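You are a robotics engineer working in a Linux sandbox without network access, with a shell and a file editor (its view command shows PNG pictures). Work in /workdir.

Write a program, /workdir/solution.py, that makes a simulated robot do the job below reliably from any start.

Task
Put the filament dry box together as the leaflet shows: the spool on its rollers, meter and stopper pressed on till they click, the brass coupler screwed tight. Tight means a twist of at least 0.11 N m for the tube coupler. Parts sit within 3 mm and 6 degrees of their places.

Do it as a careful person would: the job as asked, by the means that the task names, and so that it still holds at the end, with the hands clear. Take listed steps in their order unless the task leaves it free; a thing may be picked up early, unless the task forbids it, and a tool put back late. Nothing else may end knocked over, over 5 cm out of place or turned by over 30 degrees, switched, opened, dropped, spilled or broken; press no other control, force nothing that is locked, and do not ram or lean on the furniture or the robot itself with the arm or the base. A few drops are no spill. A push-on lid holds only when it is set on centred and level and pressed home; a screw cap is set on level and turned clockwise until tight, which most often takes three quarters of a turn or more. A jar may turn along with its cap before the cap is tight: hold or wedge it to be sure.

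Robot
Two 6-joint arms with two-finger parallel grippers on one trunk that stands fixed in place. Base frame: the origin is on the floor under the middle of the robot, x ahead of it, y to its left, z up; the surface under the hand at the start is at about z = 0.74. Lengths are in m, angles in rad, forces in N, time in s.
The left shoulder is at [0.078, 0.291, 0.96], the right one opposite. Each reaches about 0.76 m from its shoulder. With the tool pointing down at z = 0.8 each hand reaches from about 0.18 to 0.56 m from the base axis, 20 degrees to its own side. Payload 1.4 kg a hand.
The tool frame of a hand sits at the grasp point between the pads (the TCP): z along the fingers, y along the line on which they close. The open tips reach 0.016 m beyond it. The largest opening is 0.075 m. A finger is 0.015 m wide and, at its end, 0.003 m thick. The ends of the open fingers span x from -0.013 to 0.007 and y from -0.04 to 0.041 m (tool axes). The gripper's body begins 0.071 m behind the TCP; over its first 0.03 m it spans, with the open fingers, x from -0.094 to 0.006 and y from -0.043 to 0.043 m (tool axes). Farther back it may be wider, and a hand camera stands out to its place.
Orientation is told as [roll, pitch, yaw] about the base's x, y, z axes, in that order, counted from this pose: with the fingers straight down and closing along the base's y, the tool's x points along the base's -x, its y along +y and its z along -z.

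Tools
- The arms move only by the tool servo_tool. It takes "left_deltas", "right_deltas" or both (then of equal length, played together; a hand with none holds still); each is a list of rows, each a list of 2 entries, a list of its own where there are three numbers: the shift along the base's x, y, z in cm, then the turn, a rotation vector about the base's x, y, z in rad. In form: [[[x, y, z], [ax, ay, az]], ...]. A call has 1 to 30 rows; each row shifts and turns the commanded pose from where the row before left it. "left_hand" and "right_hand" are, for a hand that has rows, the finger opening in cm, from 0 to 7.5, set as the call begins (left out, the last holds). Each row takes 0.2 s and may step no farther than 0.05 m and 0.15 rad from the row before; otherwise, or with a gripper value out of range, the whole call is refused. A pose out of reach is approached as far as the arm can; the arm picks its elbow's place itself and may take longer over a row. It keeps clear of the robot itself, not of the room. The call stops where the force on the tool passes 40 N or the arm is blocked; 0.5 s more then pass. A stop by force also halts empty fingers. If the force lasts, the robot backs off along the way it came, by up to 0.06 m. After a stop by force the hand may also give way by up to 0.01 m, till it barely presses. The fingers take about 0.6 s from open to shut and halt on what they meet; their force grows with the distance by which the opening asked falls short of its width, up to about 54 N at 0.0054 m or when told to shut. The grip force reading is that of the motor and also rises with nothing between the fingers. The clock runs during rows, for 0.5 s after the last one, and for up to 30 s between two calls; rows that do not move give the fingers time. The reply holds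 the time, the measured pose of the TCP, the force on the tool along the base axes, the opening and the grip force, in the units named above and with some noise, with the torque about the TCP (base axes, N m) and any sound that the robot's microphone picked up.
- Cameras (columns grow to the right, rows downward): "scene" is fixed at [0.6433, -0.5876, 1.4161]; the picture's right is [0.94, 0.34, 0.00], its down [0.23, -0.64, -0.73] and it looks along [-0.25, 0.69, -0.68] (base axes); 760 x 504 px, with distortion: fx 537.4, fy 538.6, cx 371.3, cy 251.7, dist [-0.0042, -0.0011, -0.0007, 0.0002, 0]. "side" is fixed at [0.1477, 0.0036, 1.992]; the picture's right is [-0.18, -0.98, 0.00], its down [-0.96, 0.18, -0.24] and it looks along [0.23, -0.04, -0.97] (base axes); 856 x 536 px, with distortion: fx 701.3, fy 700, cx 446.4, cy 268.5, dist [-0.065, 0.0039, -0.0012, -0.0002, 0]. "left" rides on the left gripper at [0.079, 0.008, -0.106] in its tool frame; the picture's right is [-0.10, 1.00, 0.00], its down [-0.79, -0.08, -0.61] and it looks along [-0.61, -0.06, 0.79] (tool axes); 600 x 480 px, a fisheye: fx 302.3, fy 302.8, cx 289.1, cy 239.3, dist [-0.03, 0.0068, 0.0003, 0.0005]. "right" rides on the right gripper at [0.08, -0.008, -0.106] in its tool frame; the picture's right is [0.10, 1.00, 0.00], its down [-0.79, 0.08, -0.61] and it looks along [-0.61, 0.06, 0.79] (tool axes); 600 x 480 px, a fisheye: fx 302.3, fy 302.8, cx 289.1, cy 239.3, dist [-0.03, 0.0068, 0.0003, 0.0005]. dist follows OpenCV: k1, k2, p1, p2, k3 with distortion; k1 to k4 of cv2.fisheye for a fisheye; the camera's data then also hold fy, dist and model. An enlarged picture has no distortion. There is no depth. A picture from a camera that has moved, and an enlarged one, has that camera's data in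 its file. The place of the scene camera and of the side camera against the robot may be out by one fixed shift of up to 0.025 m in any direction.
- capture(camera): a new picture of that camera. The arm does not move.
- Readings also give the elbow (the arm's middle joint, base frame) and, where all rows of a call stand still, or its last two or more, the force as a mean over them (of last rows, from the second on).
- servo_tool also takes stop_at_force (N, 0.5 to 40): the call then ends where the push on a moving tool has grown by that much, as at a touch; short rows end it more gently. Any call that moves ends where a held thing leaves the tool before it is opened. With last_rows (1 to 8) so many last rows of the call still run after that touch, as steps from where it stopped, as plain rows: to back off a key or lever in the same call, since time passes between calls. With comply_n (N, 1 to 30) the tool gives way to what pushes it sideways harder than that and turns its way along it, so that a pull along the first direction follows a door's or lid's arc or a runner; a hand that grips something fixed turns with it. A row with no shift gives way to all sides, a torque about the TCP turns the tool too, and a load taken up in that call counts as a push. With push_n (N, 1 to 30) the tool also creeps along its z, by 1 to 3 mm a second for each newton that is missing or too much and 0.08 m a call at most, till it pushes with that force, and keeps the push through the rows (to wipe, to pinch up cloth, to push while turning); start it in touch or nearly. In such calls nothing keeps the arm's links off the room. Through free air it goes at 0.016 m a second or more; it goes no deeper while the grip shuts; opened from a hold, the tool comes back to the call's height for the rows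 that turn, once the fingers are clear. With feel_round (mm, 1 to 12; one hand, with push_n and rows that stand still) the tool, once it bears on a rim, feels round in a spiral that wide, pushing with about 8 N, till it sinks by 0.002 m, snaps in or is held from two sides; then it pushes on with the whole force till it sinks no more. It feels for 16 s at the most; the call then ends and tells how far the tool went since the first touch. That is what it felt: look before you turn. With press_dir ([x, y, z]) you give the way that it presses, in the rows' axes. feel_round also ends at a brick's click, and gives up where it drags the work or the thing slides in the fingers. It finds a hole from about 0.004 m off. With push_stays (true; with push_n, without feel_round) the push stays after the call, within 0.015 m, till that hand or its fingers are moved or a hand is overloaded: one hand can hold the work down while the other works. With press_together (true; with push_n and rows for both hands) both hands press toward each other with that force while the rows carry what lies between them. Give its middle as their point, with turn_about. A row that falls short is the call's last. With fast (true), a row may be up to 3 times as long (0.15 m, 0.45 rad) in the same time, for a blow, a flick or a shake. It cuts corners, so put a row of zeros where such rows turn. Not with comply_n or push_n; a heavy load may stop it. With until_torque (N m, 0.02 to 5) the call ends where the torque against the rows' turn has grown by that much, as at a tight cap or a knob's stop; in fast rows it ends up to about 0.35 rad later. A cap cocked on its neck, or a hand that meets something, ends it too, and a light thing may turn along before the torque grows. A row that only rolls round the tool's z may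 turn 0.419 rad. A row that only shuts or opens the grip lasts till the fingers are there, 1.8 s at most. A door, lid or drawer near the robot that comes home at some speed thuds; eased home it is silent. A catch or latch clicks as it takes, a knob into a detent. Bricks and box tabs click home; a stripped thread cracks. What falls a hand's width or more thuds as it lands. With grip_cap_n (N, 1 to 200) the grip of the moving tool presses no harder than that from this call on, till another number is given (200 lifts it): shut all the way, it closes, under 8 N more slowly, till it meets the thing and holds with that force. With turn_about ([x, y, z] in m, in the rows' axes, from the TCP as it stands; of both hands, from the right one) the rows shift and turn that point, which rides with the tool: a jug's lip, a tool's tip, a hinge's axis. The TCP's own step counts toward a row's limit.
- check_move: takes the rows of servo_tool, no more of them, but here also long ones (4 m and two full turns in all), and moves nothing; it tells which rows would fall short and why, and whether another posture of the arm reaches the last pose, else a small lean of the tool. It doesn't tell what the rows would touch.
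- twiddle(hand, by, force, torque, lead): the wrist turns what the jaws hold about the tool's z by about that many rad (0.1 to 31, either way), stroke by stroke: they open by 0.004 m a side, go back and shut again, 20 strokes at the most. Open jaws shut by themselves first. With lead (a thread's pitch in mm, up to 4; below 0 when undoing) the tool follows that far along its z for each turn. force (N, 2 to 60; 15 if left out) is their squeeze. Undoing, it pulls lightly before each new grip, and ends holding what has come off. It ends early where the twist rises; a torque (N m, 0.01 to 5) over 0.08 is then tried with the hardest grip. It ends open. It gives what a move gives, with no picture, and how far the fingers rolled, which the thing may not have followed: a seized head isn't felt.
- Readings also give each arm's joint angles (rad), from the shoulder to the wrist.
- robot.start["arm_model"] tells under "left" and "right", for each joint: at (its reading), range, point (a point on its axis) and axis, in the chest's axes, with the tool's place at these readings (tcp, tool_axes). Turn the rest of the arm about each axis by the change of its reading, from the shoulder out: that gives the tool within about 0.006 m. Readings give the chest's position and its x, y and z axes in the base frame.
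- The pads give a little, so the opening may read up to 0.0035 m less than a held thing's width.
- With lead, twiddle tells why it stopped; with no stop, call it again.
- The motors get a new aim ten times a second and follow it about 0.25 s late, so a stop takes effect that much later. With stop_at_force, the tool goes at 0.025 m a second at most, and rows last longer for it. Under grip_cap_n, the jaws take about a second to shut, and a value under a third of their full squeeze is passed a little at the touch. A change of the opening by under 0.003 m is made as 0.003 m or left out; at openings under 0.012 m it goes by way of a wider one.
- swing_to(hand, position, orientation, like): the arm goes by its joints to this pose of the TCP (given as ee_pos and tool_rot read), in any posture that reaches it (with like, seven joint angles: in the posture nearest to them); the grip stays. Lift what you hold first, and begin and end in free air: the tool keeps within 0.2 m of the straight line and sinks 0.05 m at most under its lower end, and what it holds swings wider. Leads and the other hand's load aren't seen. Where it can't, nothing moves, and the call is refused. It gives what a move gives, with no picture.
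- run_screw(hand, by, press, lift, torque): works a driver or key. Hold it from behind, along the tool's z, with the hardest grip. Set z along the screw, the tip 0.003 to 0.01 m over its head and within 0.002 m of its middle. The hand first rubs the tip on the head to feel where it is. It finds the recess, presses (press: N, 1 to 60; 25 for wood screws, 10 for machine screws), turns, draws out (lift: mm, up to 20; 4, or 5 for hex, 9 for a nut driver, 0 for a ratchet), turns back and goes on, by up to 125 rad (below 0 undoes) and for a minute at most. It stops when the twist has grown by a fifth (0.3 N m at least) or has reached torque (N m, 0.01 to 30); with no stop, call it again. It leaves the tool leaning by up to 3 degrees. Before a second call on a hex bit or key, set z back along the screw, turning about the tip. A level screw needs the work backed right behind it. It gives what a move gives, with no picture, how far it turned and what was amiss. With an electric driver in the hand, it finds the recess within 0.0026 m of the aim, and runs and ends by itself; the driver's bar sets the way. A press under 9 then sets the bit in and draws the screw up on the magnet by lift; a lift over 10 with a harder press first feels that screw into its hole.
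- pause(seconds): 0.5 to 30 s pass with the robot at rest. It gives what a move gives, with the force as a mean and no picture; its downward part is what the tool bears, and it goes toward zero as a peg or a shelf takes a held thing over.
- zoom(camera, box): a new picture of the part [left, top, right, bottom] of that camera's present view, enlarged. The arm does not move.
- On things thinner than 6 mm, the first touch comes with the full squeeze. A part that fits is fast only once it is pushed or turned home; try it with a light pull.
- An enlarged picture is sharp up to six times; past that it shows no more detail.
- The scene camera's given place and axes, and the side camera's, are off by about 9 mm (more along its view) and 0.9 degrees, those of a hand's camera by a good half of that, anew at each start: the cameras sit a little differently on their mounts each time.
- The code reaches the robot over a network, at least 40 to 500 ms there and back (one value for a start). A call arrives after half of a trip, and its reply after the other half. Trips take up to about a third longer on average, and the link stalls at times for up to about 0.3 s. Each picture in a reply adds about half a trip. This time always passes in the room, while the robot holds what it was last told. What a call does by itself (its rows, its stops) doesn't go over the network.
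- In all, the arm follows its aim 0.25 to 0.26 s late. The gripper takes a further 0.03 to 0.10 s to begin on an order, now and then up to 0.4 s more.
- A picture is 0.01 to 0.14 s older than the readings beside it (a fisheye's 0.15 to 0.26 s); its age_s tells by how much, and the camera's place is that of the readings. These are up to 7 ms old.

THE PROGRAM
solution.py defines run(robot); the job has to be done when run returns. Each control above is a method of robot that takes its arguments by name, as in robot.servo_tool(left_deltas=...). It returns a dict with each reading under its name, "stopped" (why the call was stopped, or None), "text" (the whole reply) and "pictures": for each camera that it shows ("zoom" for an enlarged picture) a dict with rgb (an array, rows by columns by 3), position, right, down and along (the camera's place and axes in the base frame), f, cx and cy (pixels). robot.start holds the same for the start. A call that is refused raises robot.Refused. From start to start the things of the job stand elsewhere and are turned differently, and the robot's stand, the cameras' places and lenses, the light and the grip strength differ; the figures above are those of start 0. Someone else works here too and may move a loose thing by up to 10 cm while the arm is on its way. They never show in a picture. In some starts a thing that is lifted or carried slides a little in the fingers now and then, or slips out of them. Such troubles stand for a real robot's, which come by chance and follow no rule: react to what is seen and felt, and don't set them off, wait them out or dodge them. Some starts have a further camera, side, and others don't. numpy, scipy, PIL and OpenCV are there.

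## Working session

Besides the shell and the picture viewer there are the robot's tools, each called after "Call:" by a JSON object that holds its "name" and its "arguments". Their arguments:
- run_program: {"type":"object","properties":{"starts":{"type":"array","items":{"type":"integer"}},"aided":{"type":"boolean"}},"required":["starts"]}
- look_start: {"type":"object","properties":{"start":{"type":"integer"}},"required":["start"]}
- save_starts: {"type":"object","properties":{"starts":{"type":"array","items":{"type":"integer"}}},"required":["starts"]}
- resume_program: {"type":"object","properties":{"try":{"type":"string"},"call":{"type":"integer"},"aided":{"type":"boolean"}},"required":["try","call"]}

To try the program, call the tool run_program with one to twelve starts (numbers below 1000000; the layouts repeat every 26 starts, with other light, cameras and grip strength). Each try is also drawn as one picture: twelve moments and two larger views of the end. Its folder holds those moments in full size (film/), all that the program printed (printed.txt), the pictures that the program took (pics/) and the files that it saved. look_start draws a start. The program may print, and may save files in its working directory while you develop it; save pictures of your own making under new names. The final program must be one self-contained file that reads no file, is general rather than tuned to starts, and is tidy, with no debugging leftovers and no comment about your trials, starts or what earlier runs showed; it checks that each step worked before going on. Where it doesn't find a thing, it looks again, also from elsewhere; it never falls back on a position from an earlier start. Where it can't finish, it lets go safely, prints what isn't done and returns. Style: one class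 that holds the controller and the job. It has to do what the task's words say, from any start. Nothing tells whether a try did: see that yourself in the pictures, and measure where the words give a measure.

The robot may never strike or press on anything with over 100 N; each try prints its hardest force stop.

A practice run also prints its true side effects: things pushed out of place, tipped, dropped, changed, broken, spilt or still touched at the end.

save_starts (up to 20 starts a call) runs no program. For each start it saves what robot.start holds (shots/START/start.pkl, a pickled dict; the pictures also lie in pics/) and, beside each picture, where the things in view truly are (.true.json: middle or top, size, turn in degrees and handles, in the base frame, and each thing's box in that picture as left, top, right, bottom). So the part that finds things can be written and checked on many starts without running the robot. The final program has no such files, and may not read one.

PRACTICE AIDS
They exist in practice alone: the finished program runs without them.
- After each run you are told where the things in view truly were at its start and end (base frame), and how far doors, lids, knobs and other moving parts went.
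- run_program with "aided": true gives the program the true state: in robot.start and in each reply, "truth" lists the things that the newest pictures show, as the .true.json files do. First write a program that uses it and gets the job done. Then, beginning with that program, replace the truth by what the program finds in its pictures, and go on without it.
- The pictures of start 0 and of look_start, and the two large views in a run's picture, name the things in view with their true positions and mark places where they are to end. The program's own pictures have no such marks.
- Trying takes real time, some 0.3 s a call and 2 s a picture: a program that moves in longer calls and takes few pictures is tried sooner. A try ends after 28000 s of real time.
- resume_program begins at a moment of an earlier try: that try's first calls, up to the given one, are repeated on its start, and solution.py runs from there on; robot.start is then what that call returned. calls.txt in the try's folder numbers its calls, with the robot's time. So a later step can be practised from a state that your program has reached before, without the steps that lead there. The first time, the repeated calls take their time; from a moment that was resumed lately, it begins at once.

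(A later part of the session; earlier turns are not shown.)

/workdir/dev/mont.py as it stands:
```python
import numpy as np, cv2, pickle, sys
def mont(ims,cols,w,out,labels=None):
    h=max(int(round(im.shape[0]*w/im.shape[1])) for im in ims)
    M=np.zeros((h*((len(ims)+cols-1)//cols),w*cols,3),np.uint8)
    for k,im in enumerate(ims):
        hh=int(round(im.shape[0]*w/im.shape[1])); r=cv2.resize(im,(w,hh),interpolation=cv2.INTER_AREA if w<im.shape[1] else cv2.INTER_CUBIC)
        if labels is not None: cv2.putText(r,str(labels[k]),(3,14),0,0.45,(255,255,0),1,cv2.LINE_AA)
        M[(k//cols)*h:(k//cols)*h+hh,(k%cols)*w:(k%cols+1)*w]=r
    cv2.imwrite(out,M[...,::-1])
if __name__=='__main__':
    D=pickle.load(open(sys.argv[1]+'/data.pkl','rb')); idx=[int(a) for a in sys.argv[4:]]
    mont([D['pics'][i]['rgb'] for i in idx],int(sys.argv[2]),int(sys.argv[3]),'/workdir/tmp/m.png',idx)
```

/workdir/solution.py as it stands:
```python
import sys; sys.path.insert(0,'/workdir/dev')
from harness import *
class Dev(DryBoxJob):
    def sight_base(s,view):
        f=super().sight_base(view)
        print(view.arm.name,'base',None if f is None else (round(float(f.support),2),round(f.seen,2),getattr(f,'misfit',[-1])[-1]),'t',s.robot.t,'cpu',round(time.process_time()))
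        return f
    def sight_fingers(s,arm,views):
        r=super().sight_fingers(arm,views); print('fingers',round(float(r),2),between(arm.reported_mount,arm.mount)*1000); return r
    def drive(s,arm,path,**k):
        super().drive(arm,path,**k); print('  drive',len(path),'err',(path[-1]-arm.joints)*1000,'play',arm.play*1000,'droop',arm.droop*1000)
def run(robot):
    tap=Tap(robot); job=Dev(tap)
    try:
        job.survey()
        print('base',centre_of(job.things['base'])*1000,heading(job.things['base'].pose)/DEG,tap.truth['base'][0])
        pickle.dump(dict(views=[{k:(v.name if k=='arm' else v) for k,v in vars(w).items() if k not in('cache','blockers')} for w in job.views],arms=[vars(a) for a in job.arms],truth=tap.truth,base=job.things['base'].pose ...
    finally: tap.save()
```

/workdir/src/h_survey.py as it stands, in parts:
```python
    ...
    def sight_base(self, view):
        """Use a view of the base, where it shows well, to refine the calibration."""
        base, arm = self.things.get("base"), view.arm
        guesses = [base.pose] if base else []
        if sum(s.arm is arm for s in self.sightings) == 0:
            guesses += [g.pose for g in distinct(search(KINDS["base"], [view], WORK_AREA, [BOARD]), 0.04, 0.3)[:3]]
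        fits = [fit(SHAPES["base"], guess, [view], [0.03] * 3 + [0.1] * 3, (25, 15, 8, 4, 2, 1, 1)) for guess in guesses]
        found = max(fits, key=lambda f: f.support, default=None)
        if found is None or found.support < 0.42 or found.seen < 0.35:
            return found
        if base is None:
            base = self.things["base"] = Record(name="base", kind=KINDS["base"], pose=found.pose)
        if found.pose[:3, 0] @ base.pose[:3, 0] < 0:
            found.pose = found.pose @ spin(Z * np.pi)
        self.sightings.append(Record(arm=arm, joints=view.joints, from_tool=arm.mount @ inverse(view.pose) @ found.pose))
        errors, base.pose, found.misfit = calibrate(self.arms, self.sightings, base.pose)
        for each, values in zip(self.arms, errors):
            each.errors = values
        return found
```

Call:
{"name": "run_program", "arguments": {"starts": [0,8], "aided": true}}

```text
start 0: the program crashed; ended at 117 s after 59 calls; force stops 0; side effects: none; picture: runs/010_start0/film.png
truly, at the start (base frame, m): roller base middle [0.49, -0.05, 0.76], turned -90.0 degrees; spool roller middle [0.379, -0.318, 0.756], turned -105.0 degrees; desiccant cartridge middle [0.601, -0.12, 0.775], turned -166.0 degrees; spool roller middle [0.384, -0.276, 0.759], turned -90.0 degrees; desiccant cartridge middle [0.413, 0.071, 0.775], turned -9.0 degrees; sample spool middle [0.54, -0.25, 0.809], turned -90.0 degrees; clear hood middle [0.485, 0.155, 0.829], turned 0.0 degrees; humidity meter middle [0.296, -0.262, 0.752], turned -25.0 degrees; outlet stopper middle [0.583, -0.058, 0.754], turned 7.0 degrees; tube coupler middle [0.363, -0.029, 0.755], turned -176.0 degrees; roller rest middle [0.384, -0.245, 0.752], turned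 -90.0 degrees; dry box kit board middle [0.46, -0.05, 0.743], turned -90.0 degrees; spool cradle middle [0.54, -0.25, 0.753], turned -90.0 degrees; folded blue t-shirt middle [0.455, 0.395, 0.771], turned -89.0 degrees; folded blue t-shirt middle [0.465, 0.399, 0.75], turned -91.0 degrees
truly, at the end (base frame, m): roller base middle [0.49, -0.05, 0.76], turned -90.0 degrees; spool roller middle [0.379, -0.318, 0.756], turned -105.0 degrees; desiccant cartridge middle [0.601, -0.12, 0.775], turned -166.0 degrees; spool roller middle [0.384, -0.276, 0.759], turned -90.0 degrees; desiccant cartridge middle [0.413, 0.071, 0.775], turned -9.0 degrees; sample spool middle [0.54, -0.25, 0.809], turned -90.0 degrees; clear hood middle [0.485, 0.155, 0.829], turned 0.0 degrees; humidity meter middle [0.296, -0.262, 0.752], turned -25.0 degrees; outlet stopper middle [0.583, -0.058, 0.754], turned 7.0 degrees; tube coupler middle [0.363, -0.029, 0.755], turned -176.0 degrees; folded blue t-shirt middle [0.455, 0.395, 0.771], turned -89.0 degrees; blue t-shirt middle [0.488, -0.549, 0.777], its own corners (two of the hem, then the upper outer ends) [[0.464, -0.578, 0.745], [0.475, -0.519, 0.745], [0.458, -0.46, 0.745], [0.534, -0.595, 0.745]], the middle of its top edge [0.502, -0.522, 0.804], 19% lying open; shirt basket middle [0.48, -0.54, 0.77], turned -90.0 degrees; folded blue t-shirt middle [0.465, 0.399, 0.75], turned -91.0 degrees; roller rest middle [0.384, -0.245, 0.752], turned -90.0 degrees; spool cradle middle [0.54, -0.25, 0.753], turned -90.0 degrees
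  10.1  1.7 -0.3 -2.4]
left base (0.19, 0.32, -1) t 69.4 cpu 6
  drive 12 err [  4.1  -4.9 -11.7   5.    1.7  -0.6] play [ 9.6 22.4 17.1 13.7 15.4 14. ] droop [ 1.1  3.4 -8.2  1.7 -1.1 -0.1]
fingers 0.63 [-5.6 -0.1 10.5  1.2 -2.6 -3.5]
left base (0.18, 0.33, -1) t 73.8 cpu 6
  drive 16 err [  0.6 -10.8  12.4  -7.5   1.6  -1.4] play [ 9.7 21.3 15.9 14.4 15.3 14.1] droop [ 1.4 -2.  -2.  -2.1 -0.3 -0.8]
left base (0.47, 0.33, -1) t 79.7 cpu 7
  drive 7 err [ 1.1  0.6  1.4 -0.5 -2.6 -1.2] play [ 9.8 21.2 16.  14.5 15.5 14.2] droop [ 1.9 -1.7 -1.3 -2.3 -1.6 -1.4]
left base (0.48, 0.32, -1) t 82.7 cpu 7
  drive 11 err [-4.6  5.4  1.7 -0.5  1.  -3.4] play [10.3 20.7 16.2 14.4 15.6 14.6] droop [-0.4  1.  -0.4 -2.6 -1.1 -3.1]
left base (0.67, 0.31, -1) t 86.5 cpu 7
  drive 10 err [ 2.8 -4.  -3.4 10.2 -1.1  2.5] play [10.6 20.3 16.5 13.4 15.7 14.8] droop [ 1.  -1.  -2.1  2.5 -1.7 -1.8]
left base (0.62, 0.32, -1) t 90.2 cpu 8
  drive 7 err [ 1.3 -8.1  5.5 -8.8 -2.6  0.9] play [10.7 21.1 17.  12.5 16.  14.7] droop [ 1.7 -5.1  0.6 -1.9 -3.  -1.4]
left base (0.53, 0.31, -1) t 93.5 cpu 8
  drive 6 err [-3.2  5.8 -8.2  4.2  5.4 -1.3] play [11.  21.7 17.9 12.1 15.5 14.6] droop [ 0.1 -2.2 -3.5  0.2 -0.3 -2. ]
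left base (0.61, 0.32, -1) t 96.3 cpu 8
  drive 13 err [ 1.   6.6  5.9 -5.  -5.7  0.5] play [11.1 21.  18.4 12.6 16.  14.6] droop [ 0.6  1.1 -0.5 -2.3 -3.2 -1.8]
left base (0.67, 0.32, -1) t 100.5 cpu 9
  drive 7 err [ -4.4 -10.8  -0.2   0.6   2.   -0.4] play [10.7 19.9 18.5 12.7 16.2 14.5] droop [-1.6 -4.3 -0.6 -1.9 -2.2 -2. ]
left base (0.59, 0.32, -1) t 103.6 cpu 9
  drive 13 err [ 0.3 -7.1  9.6 -8.   3.9 -2.1] play [10.6 19.2 17.5 11.9 16.6 14.3] droop [-1.4 -7.9  4.2 -5.9 -0.2 -3. ]
left base (0.2, 0.24, -1) t 107.8 cpu 10
  drive 9 err [ 3.5  5.  -0.8 -1.1  2.5  0.7] play [11.  19.7 17.4 12.  16.4 14.4] droop [ 0.3 -5.4  3.7 -6.5  1.  -2.7]
left base (0.49, 0.31, -1) t 111.2 cpu 10
  drive 21 err [  2.6   6.6 -11.    9.5  -4.8   4.4] play [11.2 19.1 16.3 12.9 15.9 13.9] droop [ 1.6 -2.1 -1.7 -1.8 -1.4 -0.5]
Traceback (most recent call last):
  File "solution.py", line 16, in run
    print('base',centre_of(job.things['base'])*1000,heading(job.things['base'].pose)/DEG,tap.truth['base'][0])
                           ~~~~~~~~~~^^^^^^^^
KeyError: 'base'

start 8: the program ran to its end; ended at 120 s after 59 calls; force stops 0; side effects: none; picture: runs/010_start8/film.png
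truly, at the start (base frame, m): roller base middle [0.385, -0.045, 0.76], turned -88.0 degrees; spool roller middle [0.343, -0.349, 0.753], turned -151.0 degrees; desiccant cartridge middle [0.474, -0.018, 0.775], turned -100.0 degrees; spool roller middle [0.278, -0.387, 0.751], turned 101.0 degrees; desiccant cartridge middle [0.537, -0.189, 0.762], turned 172.0 degrees; sample spool middle [0.433, -0.364, 0.8], turned -79.0 degrees; clear hood middle [0.352, 0.199, 0.829], turned -175.0 degrees; humidity meter middle [0.195, -0.172, 0.752], turned -43.0 degrees; outlet stopper middle [0.184, 0.027, 0.748], turned 101.0 degrees; tube coupler middle [0.219, 0.211, 0.755], turned -39.0 degrees; roller rest middle [0.284, -0.243, 0.752], turned -88.0 degrees; spool cradle middle [0.44, -0.244, 0.753], turned -88.0 degrees; dry box kit board middle [0.355, -0.046, 0.743], turned -88.0 degrees; folded blue t-shirt middle [0.355, 0.395, 0.771], turned -89.0 degrees; folded blue t-shirt middle [0.365, 0.399, 0.75], turned -91.0 degrees; dry box leaflet middle [0.676, -0.023, 0.873], turned -98.0 degrees
truly, at the end (base frame, m): roller base middle [0.385, -0.045, 0.76], turned -88.0 degrees; spool roller middle [0.343, -0.349, 0.753], turned -151.0 degrees; desiccant cartridge middle [0.474, -0.018, 0.775], turned -100.0 degrees; spool roller middle [0.278, -0.387, 0.751], turned 101.0 degrees; desiccant cartridge middle [0.537, -0.189, 0.762], turned 172.0 degrees; sample spool middle [0.433, -0.364, 0.8], turned -79.0 degrees; clear hood middle [0.352, 0.199, 0.829], turned -175.0 degrees; humidity meter middle [0.195, -0.172, 0.752], turned -43.0 degrees; outlet stopper middle [0.184, 0.027, 0.748], turned 101.0 degrees; tube coupler middle [0.219, 0.211, 0.755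], turned -39.0 degrees; blue t-shirt middle [0.388, -0.552, 0.776], its own corners (two of the hem, then the upper outer ends) [[0.364, -0.58, 0.745], [0.375, -0.521, 0.745], [0.359, -0.462, 0.745], [0.434, -0.598, 0.745]], the middle of its top edge [0.402, -0.526, 0.804], 19% lying open; folded blue t-shirt middle [0.355, 0.395, 0.771], turned -89.0 degrees; shirt basket middle [0.38, -0.543, 0.77], turned -90.0 degrees; folded blue t-shirt middle [0.365, 0.399, 0.75], turned -91.0 degrees; roller rest middle [0.284, -0.243, 0.752], turned -88.0 degrees; spool cradle middle [0.44, -0.244, 0.753], turned -88.0 degrees
 18.2 12.8 16.6 15.1] droop [ 3.2  0.4 -4.5  0.8  0.6  0.6]
  drive 20 err [ 0.4 -2.7 -6.2  8.7 -6.6  2.7] play [ 9.9 23.2 14.6 11.7 16.4 13.4] droop [-0.2  1.3 -8.2  2.3 -2.  -0.1]
fingers 0.76 [-4.3 -6.3  3.1  0.2 -2.5  0.3]
left base (0.67, 0.34, -1) t 64.2 cpu 5
  drive 8 err [ 1.3 -2.5  7.3 -4.   3.1  3.6] play [ 9.7 23.5 13.9 11.3 16.7 13.8] droop [ 0.4  0.  -4.6  0.3 -0.4  1.7]
fingers 0.81 [-4.1 -6.1  3.3  0.7 -4.3  1.5]
left base (0.64, 0.36, np.float64(0.12150911550724665)) t 68.3 cpu 6
  drive 7 err [-0.5 -2.1  7.9 -5.1  5.4  1.1] play [ 9.8 23.7 14.7 11.8 17.2 13.9] droop [ 0.2 -1.  -0.6 -2.3  2.2  2.2]
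left base (0.67, 0.36, np.float64(0.6143499482477245)) t 72.0 cpu 6
  drive 13 err [  3.4  21.1  -4.1   7.1 -11.4   1.9] play [10.1 21.7 14.3 12.5 18.4 13.7] droop [ 1.9  9.  -2.7  1.3 -3.5  3.2]
left base (0.52, 0.31, -1) t 77.4 cpu 6
  drive 8 err [ -4.4 -16.7  -0.5  -3.2   1.9  -5.7] play [10.6 20.  14.2 12.9 18.6 14.3] droop [-0.3  0.6 -2.9 -0.3 -2.5  0.4]
left base (0.54, 0.31, -1) t 80.5 cpu 6
  drive 11 err [ 0.1 -6.5 -1.5 -3.5 -1.  -5. ] play [10.6 19.3 14.4 12.5 18.5 14.8] droop [-0.3 -2.7 -3.7 -2.1 -3.  -2.1]
left base (0.58, 0.28, -1) t 84.1 cpu 7
  drive 20 err [-2.1 10.7 -8.5  5.5  3.3  1. ] play [10.4 20.4 15.2 13.1 18.8 14.9] droop [-1.4  2.7 -7.9  0.7 -1.4 -1.6]
left base (0.59, 0.32, -1) t 89.6 cpu 7
  drive 11 err [ 3.4  8.4  0.  13.3  5.6  1.4] play [10.  21.3 15.2 14.4 18.2 15. ] droop [ 0.4  6.9 -7.9  7.3  1.4 -0.9]
left base (0.59, 0.31, -1) t 93.2 cpu 7
  drive 14 err [-5.3 -9.5 -2.8 -1.1  3.1  2.6] play [ 9.5 22.2 14.9 14.5 18.5 14.8] droop [-2.3  2.1 -9.3  6.7  3.   0.4]
left base (0.65, 0.26, -1) t 97.5 cpu 7
  drive 18 err [ -1.4  14.    4.3 -14.6  -4.2  -3.4] play [ 9.4 20.8 15.4 13.  19.  15.1] droop [-3.   9.1 -7.1 -0.6  0.9 -1.3]
left base (0.52, 0.31, -1) t 103.0 cpu 7
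  drive 7 err [  2.9 -20.8   3.9  -4.2  -7.9   4.8] play [ 9.1 18.8 15.7 13.5 18.2 14.6] droop [-1.5 -0.9 -5.2 -2.7 -3.1  1.1]
left base (0.53, 0.31, -1) t 105.8 cpu 7
  drive 24 err [ -0.4  17.6 -23.7  16.4   1.6  -0.5] play [ 9.1 20.6 17.7 15.1 18.3 14.7] droop [ -1.7   7.9 -15.2   5.5  -2.3   0.8]
left base (0.65, 0.29, -1) t 112.1 cpu 7
  drive 29 err [-0.4 -8.   9.1  1.1 -3.2 -0.7] play [ 9.1 21.4 18.7 15.  18.  14.6] droop [ -1.9   3.9 -10.6   6.1  -3.8   0.5]
base [386.9 -43.9 760.4] 91.98019903135278 {'name': 'roller base', 'centre': [0.385, -0.045, 0.76], 'size': [0.204, 0.096, 0.029], 'yaw': -88.0, 'tilt': 0, 'foot_top_z': [0.746, 0.775]}
```

```bash
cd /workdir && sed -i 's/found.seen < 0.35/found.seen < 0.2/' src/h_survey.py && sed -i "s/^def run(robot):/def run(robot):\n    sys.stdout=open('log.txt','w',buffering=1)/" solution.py
```

```text
(no output)
```

Call:
{"name": "run_program", "arguments": {"starts": [0,1,2,3,8,9,14,16,22,23], "aided": true}}

```text
start 0: the program ran to its end; ended at 88 s after 37 calls; force stops 0; side effects: none; picture: runs/011_start0/film.png
truly, at the start (base frame, m): roller base middle [0.49, -0.05, 0.76], turned -90.0 degrees; spool roller middle [0.379, -0.318, 0.756], turned -105.0 degrees; desiccant cartridge middle [0.601, -0.12, 0.775], turned -166.0 degrees; spool roller middle [0.384, -0.276, 0.759], turned -90.0 degrees; desiccant cartridge middle [0.413, 0.071, 0.775], turned -9.0 degrees; sample spool middle [0.54, -0.25, 0.809], turned -90.0 degrees; clear hood middle [0.485, 0.155, 0.829], turned 0.0 degrees; humidity meter middle [0.296, -0.262, 0.752], turned -25.0 degrees; outlet stopper middle [0.583, -0.058, 0.754], turned 7.0 degrees; tube coupler middle [0.363, -0.029, 0.755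], turned -176.0 degrees; roller rest middle [0.384, -0.245, 0.752], turned -90.0 degrees; dry box kit board middle [0.46, -0.05, 0.743], turned -90.0 degrees; spool cradle middle [0.54, -0.25, 0.753], turned -90.0 degrees; folded blue t-shirt middle [0.455, 0.395, 0.771], turned -89.0 degrees; folded blue t-shirt middle [0.465, 0.399, 0.75], turned -91.0 degrees
truly, at the end (base frame, m): roller base middle [0.49, -0.05, 0.76], turned -90.0 degrees; spool roller middle [0.379, -0.318, 0.756], turned -105.0 degrees; desiccant cartridge middle [0.601, -0.12, 0.775], turned -166.0 degrees; spool roller middle [0.384, -0.276, 0.759], turned -90.0 degrees; desiccant cartridge middle [0.413, 0.071, 0.775], turned -9.0 degrees; sample spool middle [0.54, -0.25, 0.809], turned -90.0 degrees; clear hood middle [0.485, 0.155, 0.829], turned 0.0 degrees; humidity meter middle [0.296, -0.262, 0.752], turned -25.0 degrees; outlet stopper middle [0.583, -0.058, 0.754], turned 7.0 degrees; tube coupler middle [0.363, -0.029, 0.755], turned -176.0 degrees; folded blue t-shirt middle [0.455, 0.395, 0.771], turned -89.0 degrees; blue t-shirt middle [0.488, -0.549, 0.777], its own corners (two of the hem, then the upper outer ends) [[0.464, -0.578, 0.745], [0.475, -0.519, 0.745], [0.458, -0.46, 0.745], [0.534, -0.595, 0.745]], the middle of its top edge [0.502, -0.522, 0.804], 19% lying open; shirt basket middle [0.48, -0.54, 0.77], turned -90.0 degrees; folded blue t-shirt middle [0.465, 0.399, 0.75], turned -91.0 degrees; roller rest middle [0.384, -0.245, 0.752], turned -90.0 degrees; spool cradle middle [0.54, -0.25, 0.753], turned -90.0 degrees

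start 1: the program ran to its end; ended at 97 s after 39 calls; force stops 0; side effects: none; picture: runs/011_start1/film.png
truly, at the start (base frame, m): roller base middle [0.443, 0.008, 0.76], turned -89.0 degrees; spool roller middle [0.35, -0.192, 0.758], turned 84.0 degrees; desiccant cartridge middle [0.535, -0.031, 0.775], turned -39.0 degrees; spool roller middle [0.363, -0.267, 0.756], turned -100.0 degrees; desiccant cartridge middle [0.218, -0.053, 0.751], turned 44.0 degrees; sample spool middle [0.451, -0.317, 0.8], turned 51.0 degrees; clear hood middle [0.464, 0.2, 0.829], turned -4.0 degrees; humidity meter middle [0.282, 0.122, 0.754], turned -3.0 degrees; outlet stopper middle [0.53, 0.104, 0.754], turned -149.0 degrees; tube coupler middle [0.292, 0.019, 0.755], turned -153.0 degrees; roller rest middle [0.34, -0.189, 0.752], turned -90.0 degrees; dry box kit board middle [0.413, 0.008, 0.743], turned -89.0 degrees; spool cradle middle [0.497, -0.182, 0.753], turned -89.0 degrees; folded blue t-shirt middle [0.405, 0.445, 0.771], turned -89.0 degrees; folded blue t-shirt middle [0.415, 0.45, 0.75], turned -91.0 degrees
truly, at the end (base frame, m): roller base middle [0.443, 0.008, 0.76], turned -89.0 degrees; spool roller middle [0.35, -0.192, 0.758], turned 84.0 degrees; desiccant cartridge middle [0.535, -0.031, 0.775], turned -39.0 degrees; spool roller middle [0.363, -0.267, 0.756], turned -100.0 degrees; desiccant cartridge middle [0.218, -0.053, 0.751], turned 44.0 degrees; sample spool middle [0.451, -0.317, 0.8], turned 51.0 degrees; clear hood middle [0.464, 0.2, 0.829], turned -4.0 degrees; humidity meter middle [0.282, 0.122, 0.754], turned -3.0 degrees; outlet stopper middle [0.53, 0.104, 0.754], turned -149.0 degrees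; tube coupler middle [0.292, 0.019, 0.755], turned -153.0 degrees; folded blue t-shirt middle [0.405, 0.445, 0.771], turned -89.0 degrees; folded blue t-shirt middle [0.415, 0.45, 0.75], turned -91.0 degrees; blue t-shirt middle [0.438, -0.502, 0.777], its own corners (two of the hem, then the upper outer ends) [[0.414, -0.531, 0.745], [0.425, -0.472, 0.745], [0.408, -0.412, 0.745], [0.484, -0.547, 0.745]], the middle of its top edge [0.452, -0.475, 0.804], 19% lying open; shirt basket middle [0.43, -0.492, 0.77], turned -90.0 degrees; roller rest middle [0.34, -0.189, 0.752], turned -90.0 degrees

start 2: the program ran to its end; ended at 95 s after 38 calls; force stops 0; side effects: none; picture: runs/011_start2/film.png
truly, at the start (base frame, m): roller base middle [0.49, 0.0, 0.76], turned -90.0 degrees; spool roller middle [0.434, -0.288, 0.754], turned -63.0 degrees; desiccant cartridge middle [0.605, -0.006, 0.775], turned 165.0 degrees; spool roller middle [0.385, -0.176, 0.759], turned -172.0 degrees; desiccant cartridge middle [0.293, -0.129, 0.773], turned -120.0 degrees; sample spool middle [0.54, -0.2, 0.809], turned -90.0 degrees; clear hood middle [0.376, 0.259, 0.828], turned 4.0 degrees; humidity meter middle [0.327, 0.027, 0.754], turned 113.0 degrees; outlet stopper middle [0.54, 0.278, 0.754], turned 123.0 degrees; tube coupler middle [0.32, 0.088, 0.755], turned 81.0 degrees; blue t-shirt middle [0.488, -0.499, 0.777], its own corners (two of the hem, then the upper outer ends) [[0.464, -0.528, 0.745], [0.475, -0.469, 0.745], [0.458, -0.41, 0.745], [0.534, -0.545, 0.745]], the middle of its top edge [0.502, -0.472, 0.804], 19% lying open; shirt basket middle [0.48, -0.49, 0.77], turned -90.0 degrees; folded blue t-shirt middle [0.455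, 0.445, 0.771], turned -89.0 degrees; dry box kit board middle [0.46, 0.0, 0.743], turned -90.0 degrees; roller rest middle [0.384, -0.195, 0.752], turned -90.0 degrees; folded blue t-shirt middle [0.465, 0.449, 0.75], turned -91.0 degrees
truly, at the end (base frame, m): roller base middle [0.49, 0.0, 0.76], turned -90.0 degrees; spool roller middle [0.434, -0.288, 0.754], turned -63.0 degrees; desiccant cartridge middle [0.605, -0.006, 0.775], turned 165.0 degrees; spool roller middle [0.385, -0.176, 0.759], turned -172.0 degrees; desiccant cartridge middle [0.293, -0.129, 0.773], turned -120.0 degrees; sample spool middle [0.54, -0.2, 0.809], turned -90.0 degrees; clear hood middle [0.376, 0.259, 0.828], turned 4.0 degrees; humidity meter middle [0.327, 0.027, 0.754], turned 113.0 degrees; outlet stopper middle [0.54, 0.278, 0.754], turned 123.0 degrees; tube coupler middle [0.32, 0.088, 0.755], turned 81.0 degrees; folded blue t-shirt middle [0.455, 0.445, 0.771], turned -89.0 degrees; blue t-shirt middle [0.488, -0.499, 0.777], its own corners (two of the hem, then the upper outer ends) [[0.464, -0.528, 0.745], [0.475, -0.469, 0.745], [0.458, -0.41, 0.745], [0.534, -0.545, 0.745]], the middle of its top edge [0.502, -0.472, 0.804], 19% lying open; folded blue t-shirt middle [0.465, 0.449, 0.75], turned -91.0 degrees; shirt basket middle [0.48, -0.49, 0.77], turned -90.0 degrees; roller rest middle [0.384, -0.195, 0.752], turned -90.0 degrees

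start 3: the program ran to its end; ended at 117 s after 51 calls; force stops 0; side effects: none; picture: runs/011_start3/film.png
truly, at the start (base frame, m): roller base middle [0.506, 0.067, 0.76], turned 177.0 degrees; spool roller middle [0.375, -0.303, 0.753], turned -50.0 degrees; desiccant cartridge middle [0.431, -0.1, 0.775], turned 130.0 degrees; spool roller middle [0.352, -0.219, 0.758], turned 92.0 degrees; desiccant cartridge middle [0.363, 0.095, 0.775], turned -130.0 degrees; sample spool middle [0.441, -0.322, 0.791], turned 136.0 degrees; clear hood middle [0.474, 0.208, 0.829], turned -1.0 degrees; humidity meter middle [0.552, -0.052, 0.754], turned -154.0 degrees; outlet stopper middle [0.309, 0.048, 0.754], turned -5.0 degrees; tube coupler middle [0.397, 0.3, 0.752], turned 12.0 degrees; folded blue t-shirt middle [0.455, 0.445, 0.771], turned -89.0 degrees; blue t-shirt middle [0.487, -0.501, 0.777], its own corners (two of the hem, then the upper outer ends) [[0.464, -0.53, 0.745], [0.474, -0.471, 0.745], [0.458, -0.412, 0.745], [0.534, -0.546, 0.745]], the middle of its top edge [0.501, -0.475, 0.804], 19% lying open; folded blue t-shirt middle [0.465, 0.45, 0.75], turned -91.0 degrees; shirt basket middle [0.48, -0.492, 0.77], turned -90.0 degrees; dry box kit board middle [0.447, 0.003, 0.743], turned -91.0 degrees; roller rest middle [0.369, -0.191, 0.752], turned -91.0 degrees
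truly, at the end (base frame, m): roller base middle [0.506, 0.067, 0.76], turned 177.0 degrees; spool roller middle [0.375, -0.303, 0.753], turned -50.0 degrees; desiccant cartridge middle [0.431, -0.1, 0.775], turned 130.0 degrees; spool roller middle [0.352, -0.219, 0.758], turned 92.0 degrees; desiccant cartridge middle [0.363, 0.095, 0.775], turned -130.0 degrees; sample spool middle [0.441, -0.322, 0.791], turned 136.0 degrees; clear hood middle [0.474, 0.208, 0.829], turned -1.0 degrees; humidity meter middle [0.552, -0.052, 0.754], turned -154.0 degrees; outlet stopper middle [0.309, 0.048, 0.754], turned -5.0 degrees; tube coupler middle [0.397, 0.3, 0.752], turned 12.0 degrees; folded blue t-shirt middle [0.455, 0.445, 0.771], turned -89.0 degrees; folded blue t-shirt middle [0.465, 0.45, 0.75], turned -91.0 degrees; blue t-shirt middle [0.487, -0.501, 0.777], its own corners (two of the hem, then the upper outer ends) [[0.464, -0.53, 0.745], [0.474, -0.471, 0.745], [0.458, -0.412, 0.745], [0.534, -0.546, 0.745]], the middle of its top edge [0.501, -0.475, 0.804], 19% lying open; shirt basket middle [0.48, -0.492, 0.77], turned -90.0 degrees; roller rest middle [0.369, -0.191, 0.752], turned -91.0 degrees

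start 8: the program ran to its end; ended at 95 s after 40 calls; force stops 0; side effects: none; picture: runs/011_start8/film.png
truly, at the start (base frame, m): roller base middle [0.385, -0.045, 0.76], turned -88.0 degrees; spool roller middle [0.343, -0.349, 0.753], turned -151.0 degrees; desiccant cartridge middle [0.474, -0.018, 0.775], turned -100.0 degrees; spool roller middle [0.278, -0.387, 0.751], turned 101.0 degrees; desiccant cartridge middle [0.537, -0.189, 0.762], turned 172.0 degrees; sample spool middle [0.433, -0.364, 0.8], turned -79.0 degrees; clear hood middle [0.352, 0.199, 0.829], turned -175.0 degrees; humidity meter middle [0.195, -0.172, 0.752], turned -43.0 degrees; outlet stopper middle [0.184, 0.027, 0.748], turned 101.0 degrees; tube coupler middle [0.219, 0.211, 0.755], turned -39.0 degrees; roller rest middle [0.284, -0.243, 0.752], turned -88.0 degrees; spool cradle middle [0.44, -0.244, 0.753], turned -88.0 degrees; dry box kit board middle [0.355, -0.046, 0.743], turned -88.0 degrees; folded blue t-shirt middle [0.355, 0.395, 0.771], turned -89.0 degrees; folded blue t-shirt middle [0.365, 0.399, 0.75], turned -91.0 degrees; dry box leaflet middle [0.676, -0.023, 0.873], turned -98.0 degrees
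truly, at the end (base frame, m): roller base middle [0.385, -0.045, 0.76], turned -88.0 degrees; spool roller middle [0.343, -0.349, 0.753], turned -151.0 degrees; desiccant cartridge middle [0.474, -0.018, 0.775], turned -100.0 degrees; spool roller middle [0.278, -0.387, 0.751], turned 101.0 degrees; desiccant cartridge middle [0.537, -0.189, 0.762], turned 172.0 degrees; sample spool middle [0.433, -0.364, 0.8], turned -79.0 degrees; clear hood middle [0.352, 0.199, 0.829], turned -175.0 degrees; humidity meter middle [0.195, -0.172, 0.752], turned -43.0 degrees; outlet stopper middle [0.184, 0.027, 0.748], turned 101.0 degrees; tube coupler middle [0.219, 0.211, 0.755], turned -39.0 degrees; folded blue t-shirt middle [0.355, 0.395, 0.771], turned -89.0 degrees; blue t-shirt middle [0.388, -0.552, 0.776], its own corners (two of the hem, then the upper outer ends) [[0.364, -0.58, 0.745], [0.375, -0.521, 0.745], [0.359, -0.462, 0.745], [0.434, -0.598, 0.745]], the middle of its top edge [0.402, -0.526, 0.804], 19% lying open; shirt basket middle [0.38, -0.543, 0.77], turned -90.0 degrees; folded blue t-shirt middle [0.365, 0.399, 0.75], turned -91.0 degrees; roller rest middle [0.284, -0.243, 0.752], turned -88.0 degrees; spool cradle middle [0.44, -0.244, 0.753], turned -88.0 degrees

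start 9: the program ran to its end; ended at 99 s after 38 calls; force stops 0; side effects: none; picture: runs/011_start9/film.png
truly, at the start (base frame, m): roller base middle [0.563, 0.04, 0.76], turned -93.0 degrees; spool roller middle [0.434, -0.166, 0.759], turned -90.0 degrees; desiccant cartridge middle [0.655, -0.076, 0.775], turned -87.0 degrees; spool roller middle [0.435, -0.318, 0.75], turned 161.0 degrees; desiccant cartridge middle [0.423, -0.117, 0.775], turned -76.0 degrees; sample spool middle [0.58, -0.335, 0.795], turned -163.0 degrees; clear hood middle [0.52, 0.221, 0.829], turned -10.0 degrees; humidity meter middle [0.381, 0.063, 0.754], turned 11.0 degrees; outlet stopper middle [0.365, -0.018, 0.754], turned 45.0 degrees; tube coupler middle [0.365, 0.158, 0.755], turned 85.0 degrees; roller rest middle [0.434, -0.195, 0.752], turned -90.0 degrees; dry box kit board middle [0.51, 0.0, 0.743], turned -90.0 degrees; spool cradle middle [0.59, -0.2, 0.753], turned -90.0 degrees; folded blue t-shirt middle [0.505, 0.445, 0.771], turned -89.0 degrees; folded blue t-shirt middle [0.515, 0.449, 0.75], turned -91.0 degrees
truly, at the end (base frame, m): roller base middle [0.563, 0.04, 0.76], turned -93.0 degrees; spool roller middle [0.434, -0.166, 0.759], turned -90.0 degrees; desiccant cartridge middle [0.655, -0.076, 0.775], turned -87.0 degrees; spool roller middle [0.435, -0.318, 0.75], turned 161.0 degrees; desiccant cartridge middle [0.423, -0.117, 0.775], turned -76.0 degrees; sample spool middle [0.58, -0.335, 0.795], turned -163.0 degrees; clear hood middle [0.52, 0.221, 0.829], turned -10.0 degrees; humidity meter middle [0.381, 0.063, 0.754], turned 11.0 degrees; outlet stopper middle [0.365, -0.018, 0.754], turned 45.0 degrees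; tube coupler middle [0.365, 0.158, 0.755], turned 85.0 degrees; folded blue t-shirt middle [0.505, 0.445, 0.771], turned -89.0 degrees; folded blue t-shirt middle [0.515, 0.449, 0.75], turned -91.0 degrees; blue t-shirt middle [0.538, -0.502, 0.776], its own corners (two of the hem, then the upper outer ends) [[0.514, -0.53, 0.745], [0.525, -0.471, 0.745], [0.509, -0.412, 0.745], [0.584, -0.547, 0.745]], the middle of its top edge [0.552, -0.475, 0.804], 19% lying open; shirt basket middle [0.53, -0.492, 0.77], turned -90.0 degrees; roller rest middle [0.434, -0.195, 0.752], turned -90.0 degrees

start 14: the program ran to its end; ended at 85 s after 38 calls; force stops 0; side effects: none; picture: runs/011_start14/film.png
truly, at the start (base frame, m): roller base middle [0.418, 0.008, 0.76], turned -175.0 degrees; spool roller middle [0.307, -0.29, 0.753], turned 6.0 degrees; desiccant cartridge middle [0.273, 0.072, 0.775], turned -26.0 degrees; spool roller middle [0.228, -0.264, 0.755], turned 159.0 degrees; desiccant cartridge middle [0.403, 0.106, 0.775], turned -29.0 degrees; sample spool middle [0.441, -0.197, 0.809], turned -89.0 degrees; clear hood middle [0.392, 0.231, 0.829], turned 10.0 degrees; humidity meter middle [0.199, 0.22, 0.753], turned -8.0 degrees; outlet stopper middle [0.218, 0.02, 0.754], turned 31.0 degrees; tube coupler middle [0.271, 0.125, 0.755], turned 80.0 degrees; roller rest middle [0.286, -0.194, 0.752], turned -89.0 degrees; dry box kit board middle [0.357, 0.001, 0.743], turned -89.0 degrees; spool cradle middle [0.441, -0.197, 0.753], turned -89.0 degrees; folded blue t-shirt middle [0.355, 0.445, 0.771], turned -89.0 degrees; folded blue t-shirt middle [0.365, 0.45, 0.75], turned -91.0 degrees; dry box leaflet middle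 [0.677, 0.069, 0.873], turned -85.0 degrees
truly, at the end (base frame, m): roller base middle [0.418, 0.008, 0.76], turned -175.0 degrees; spool roller middle [0.307, -0.29, 0.753], turned 6.0 degrees; desiccant cartridge middle [0.273, 0.072, 0.775], turned -26.0 degrees; spool roller middle [0.228, -0.264, 0.755], turned 159.0 degrees; desiccant cartridge middle [0.403, 0.106, 0.775], turned -29.0 degrees; sample spool middle [0.441, -0.197, 0.809], turned -89.0 degrees; clear hood middle [0.392, 0.231, 0.829], turned 10.0 degrees; humidity meter middle [0.199, 0.22, 0.753], turned -8.0 degrees; outlet stopper middle [0.218, 0.02, 0.754], turned 31.0 degrees; tube coupler middle [0.271, 0.125, 0.755], turned 80.0 degrees; folded blue t-shirt middle [0.355, 0.445, 0.771], turned -89.0 degrees; blue t-shirt middle [0.388, -0.499, 0.777], its own corners (two of the hem, then the upper outer ends) [[0.364, -0.528, 0.745], [0.375, -0.469, 0.745], [0.358, -0.41, 0.745], [0.434, -0.545, 0.745]], the middle of its top edge [0.402, -0.472, 0.804], 19% lying open; folded blue t-shirt middle [0.365, 0.45, 0.75], turned -91.0 degrees; shirt basket middle [0.38, -0.49, 0.77], turned -90.0 degrees; roller rest middle [0.286, -0.194, 0.752], turned -89.0 degrees; spool cradle middle [0.441, -0.197, 0.753], turned -89.0 degrees

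start 16: the program ran to its end; ended at 98 s after 38 calls; force stops 0; side effects: none; picture: runs/011_start16/film.png
truly, at the start (base frame, m): roller base middle [0.475, -0.106, 0.76], turned -89.0 degrees; spool roller middle [0.372, -0.274, 0.759], turned -89.0 degrees; desiccant cartridge middle [0.344, -0.153, 0.775], turned 2.0 degrees; spool roller middle [0.369, -0.411, 0.754], turned 160.0 degrees; desiccant cartridge middle [0.323, -0.009, 0.775], turned 170.0 degrees; sample spool middle [0.561, -0.437, 0.795], turned 13.0 degrees; clear hood middle [0.466, 0.099, 0.829], turned 1.0 degrees; humidity meter middle [0.57, -0.157, 0.754], turned 127.0 degrees; outlet stopper middle [0.606, -0.048, 0.748], turned 92.0 degrees; tube coupler middle [0.297, -0.126, 0.755], turned -143.0 degrees; roller rest middle [0.373, -0.303, 0.752], turned -89.0 degrees; blue t-shirt middle [0.488, -0.602, 0.776], its own corners (two of the hem, then the upper outer ends) [[0.464, -0.63, 0.745], [0.475, -0.571, 0.745], [0.459, -0.512, 0.745], [0.534, -0.647, 0.745]], the middle of its top edge [0.502, -0.576, 0.804], 19% lying open; shirt basket middle [0.48, -0.592, 0.77], turned -90.0 degrees; dry box kit board middle [0.445, -0.106, 0.743], turned -89.0 degrees; spool cradle middle [0.529, -0.305, 0.753], turned -89.0 degrees; folded blue t-shirt middle [0.455, 0.345, 0.771], turned -89.0 degrees
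truly, at the end (base frame, m): roller base middle [0.475, -0.106, 0.76], turned -89.0 degrees; spool roller middle [0.372, -0.274, 0.759], turned -89.0 degrees; desiccant cartridge middle [0.344, -0.153, 0.775], turned 2.0 degrees; spool roller middle [0.369, -0.411, 0.754], turned 160.0 degrees; desiccant cartridge middle [0.323, -0.009, 0.775], turned 170.0 degrees; sample spool middle [0.561, -0.437, 0.795], turned 13.0 degrees; clear hood middle [0.466, 0.099, 0.829], turned 1.0 degrees; humidity meter middle [0.57, -0.157, 0.754], turned 127.0 degrees; outlet stopper middle [0.606, -0.048, 0.748], turned 92.0 degrees; tube coupler middle [0.297, -0.126, 0.755], turned -143.0 degrees; folded blue t-shirt middle [0.455, 0.345, 0.771], turned -89.0 degrees; blue t-shirt middle [0.488, -0.602, 0.776], its own corners (two of the hem, then the upper outer ends) [[0.464, -0.63, 0.745], [0.475, -0.571, 0.745], [0.459, -0.512, 0.745], [0.534, -0.647, 0.745]], the middle of its top edge [0.502, -0.576, 0.804], 19% lying open; roller rest middle [0.373, -0.303, 0.752], turned -89.0 degrees; shirt basket middle [0.48, -0.592, 0.77], turned -90.0 degrees; folded blue t-shirt middle [0.465, 0.35, 0.75], turned -91.0 degrees; spool cradle middle [0.529, -0.305, 0.753], turned -89.0 degrees

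start 22: the program ran to its end; ended at 113 s after 50 calls; force stops 0; side effects: none; picture: runs/011_start22/film.png
truly, at the start (base frame, m): roller base middle [0.454, -0.126, 0.76], turned -9.0 degrees; spool roller middle [0.293, -0.44, 0.753], turned 31.0 degrees; desiccant cartridge middle [0.493, -0.252, 0.775], turned 121.0 degrees; spool roller middle [0.427, -0.488, 0.75], turned 90.0 degrees; desiccant cartridge middle [0.248, -0.145, 0.775], turned -4.0 degrees; sample spool middle [0.463, -0.358, 0.809], turned -93.0 degrees; clear hood middle [0.442, 0.056, 0.829], turned 54.0 degrees; humidity meter middle [0.394, -0.293, 0.754], turned -98.0 degrees; outlet stopper middle [0.264, -0.271, 0.754], turned -121.0 degrees; tube coupler middle [0.306, 0.072, 0.755], turned 162.0 degrees; roller rest middle [0.307, -0.346, 0.752], turned -93.0 degrees; dry box kit board middle [0.393, -0.155, 0.743], turned -93.0 degrees; spool cradle middle [0.463, -0.358, 0.753], turned -93.0 degrees; folded blue t-shirt middle [0.405, 0.295, 0.771], turned -89.0 degrees; folded blue t-shirt middle [0.415, 0.299, 0.75], turned -91.0 degrees; dry box leaflet middle [0.694, -0.151, 0.873], turned -88.0 degrees
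truly, at the end (base frame, m): roller base middle [0.454, -0.126, 0.76], turned -9.0 degrees; spool roller middle [0.293, -0.44, 0.753], turned 31.0 degrees; desiccant cartridge middle [0.493, -0.252, 0.775], turned 121.0 degrees; spool roller middle [0.427, -0.488, 0.75], turned 90.0 degrees; desiccant cartridge middle [0.248, -0.145, 0.775], turned -4.0 degrees; sample spool middle [0.463, -0.358, 0.809], turned -93.0 degrees; clear hood middle [0.442, 0.056, 0.829], turned 54.0 degrees; humidity meter middle [0.394, -0.293, 0.754], turned -98.0 degrees; outlet stopper middle [0.264, -0.271, 0.754], turned -121.0 degrees; tube coupler middle [0.306, 0.072, 0.755], turned 162.0 degrees; roller rest middle [0.307, -0.346, 0.752], turned -93.0 degrees; blue t-shirt middle [0.438, -0.649, 0.777], its own corners (two of the hem, then the upper outer ends) [[0.414, -0.678, 0.745], [0.425, -0.619, 0.745], [0.408, -0.56, 0.745], [0.484, -0.695, 0.745]], the middle of its top edge [0.452, -0.622, 0.804], 19% lying open; folded blue t-shirt middle [0.405, 0.295, 0.771], turned -89.0 degrees; shirt basket middle [0.43, -0.64, 0.77], turned -90.0 degrees; folded blue t-shirt middle [0.415, 0.299, 0.75], turned -91.0 degrees; spool cradle middle [0.463, -0.358, 0.753], turned -93.0 degrees

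start 23: the program ran to its end; ended at 93 s after 39 calls; force stops 0; side effects: none; picture: runs/011_start23/film.png
truly, at the start (base frame, m): roller base middle [0.39, -0.061, 0.76], turned -91.0 degrees; spool roller middle [0.417, -0.367, 0.75], turned -80.0 degrees; desiccant cartridge middle [0.489, -0.076, 0.775], turned -81.0 degrees; spool roller middle [0.288, -0.326, 0.756], turned 70.0 degrees; desiccant cartridge middle [0.226, 0.114, 0.775], turned -66.0 degrees; sample spool middle [0.437, -0.262, 0.809], turned -91.0 degrees; clear hood middle [0.411, 0.138, 0.829], turned -162.0 degrees; humidity meter middle [0.226, 0.005, 0.754], turned 9.0 degrees; outlet stopper middle [0.195, -0.201, 0.748], turned -89.0 degrees; tube coupler middle [0.237, 0.197, 0.755], turned 130.0 degrees; dry box kit board middle [0.36, -0.06, 0.743], turned -91.0 degrees; roller rest middle [0.281, -0.254, 0.752], turned -91.0 degrees; spool cradle middle [0.437, -0.262, 0.753], turned -91.0 degrees; folded blue t-shirt middle [0.355, 0.395, 0.771], turned -89.0 degrees; folded blue t-shirt middle [0.365, 0.4, 0.75], turned -91.0 degrees; dry box leaflet middle [0.644, -0.132, 0.873], turned -90.0 degrees
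truly, at the end (base frame, m): roller base middle [0.39, -0.061, 0.76], turned -91.0 degrees; spool roller middle [0.417, -0.367, 0.75], turned -80.0 degrees; desiccant cartridge middle [0.489, -0.076, 0.775], turned -81.0 degrees; spool roller middle [0.288, -0.326, 0.756], turned 70.0 degrees; desiccant cartridge middle [0.226, 0.114, 0.775], turned -66.0 degrees; sample spool middle [0.437, -0.262, 0.809], turned -91.0 degrees; clear hood middle [0.411, 0.138, 0.829], turned -162.0 degrees; humidity meter middle [0.226, 0.005, 0.754], turned 9.0 degrees; outlet stopper middle [0.195, -0.201, 0.748], turned -89.0 degrees; tube coupler middle [0.237, 0.197, 0.755], turned 130.0 degrees; blue t-shirt middle [0.388, -0.549, 0.777], its own corners (two of the hem, then the upper outer ends) [[0.364, -0.578, 0.745], [0.375, -0.519, 0.745], [0.358, -0.46, 0.745], [0.434, -0.595, 0.745]], the middle of its top edge [0.402, -0.522, 0.804], 19% lying open; shirt basket middle [0.38, -0.54, 0.77], turned -90.0 degrees; folded blue t-shirt middle [0.355, 0.395, 0.771], turned -89.0 degrees; folded blue t-shirt middle [0.365, 0.4, 0.75], turned -91.0 degrees; roller rest middle [0.281, -0.254, 0.752], turned -91.0 degrees; spool cradle middle [0.437, -0.262, 0.753], turned -91.0 degrees
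```

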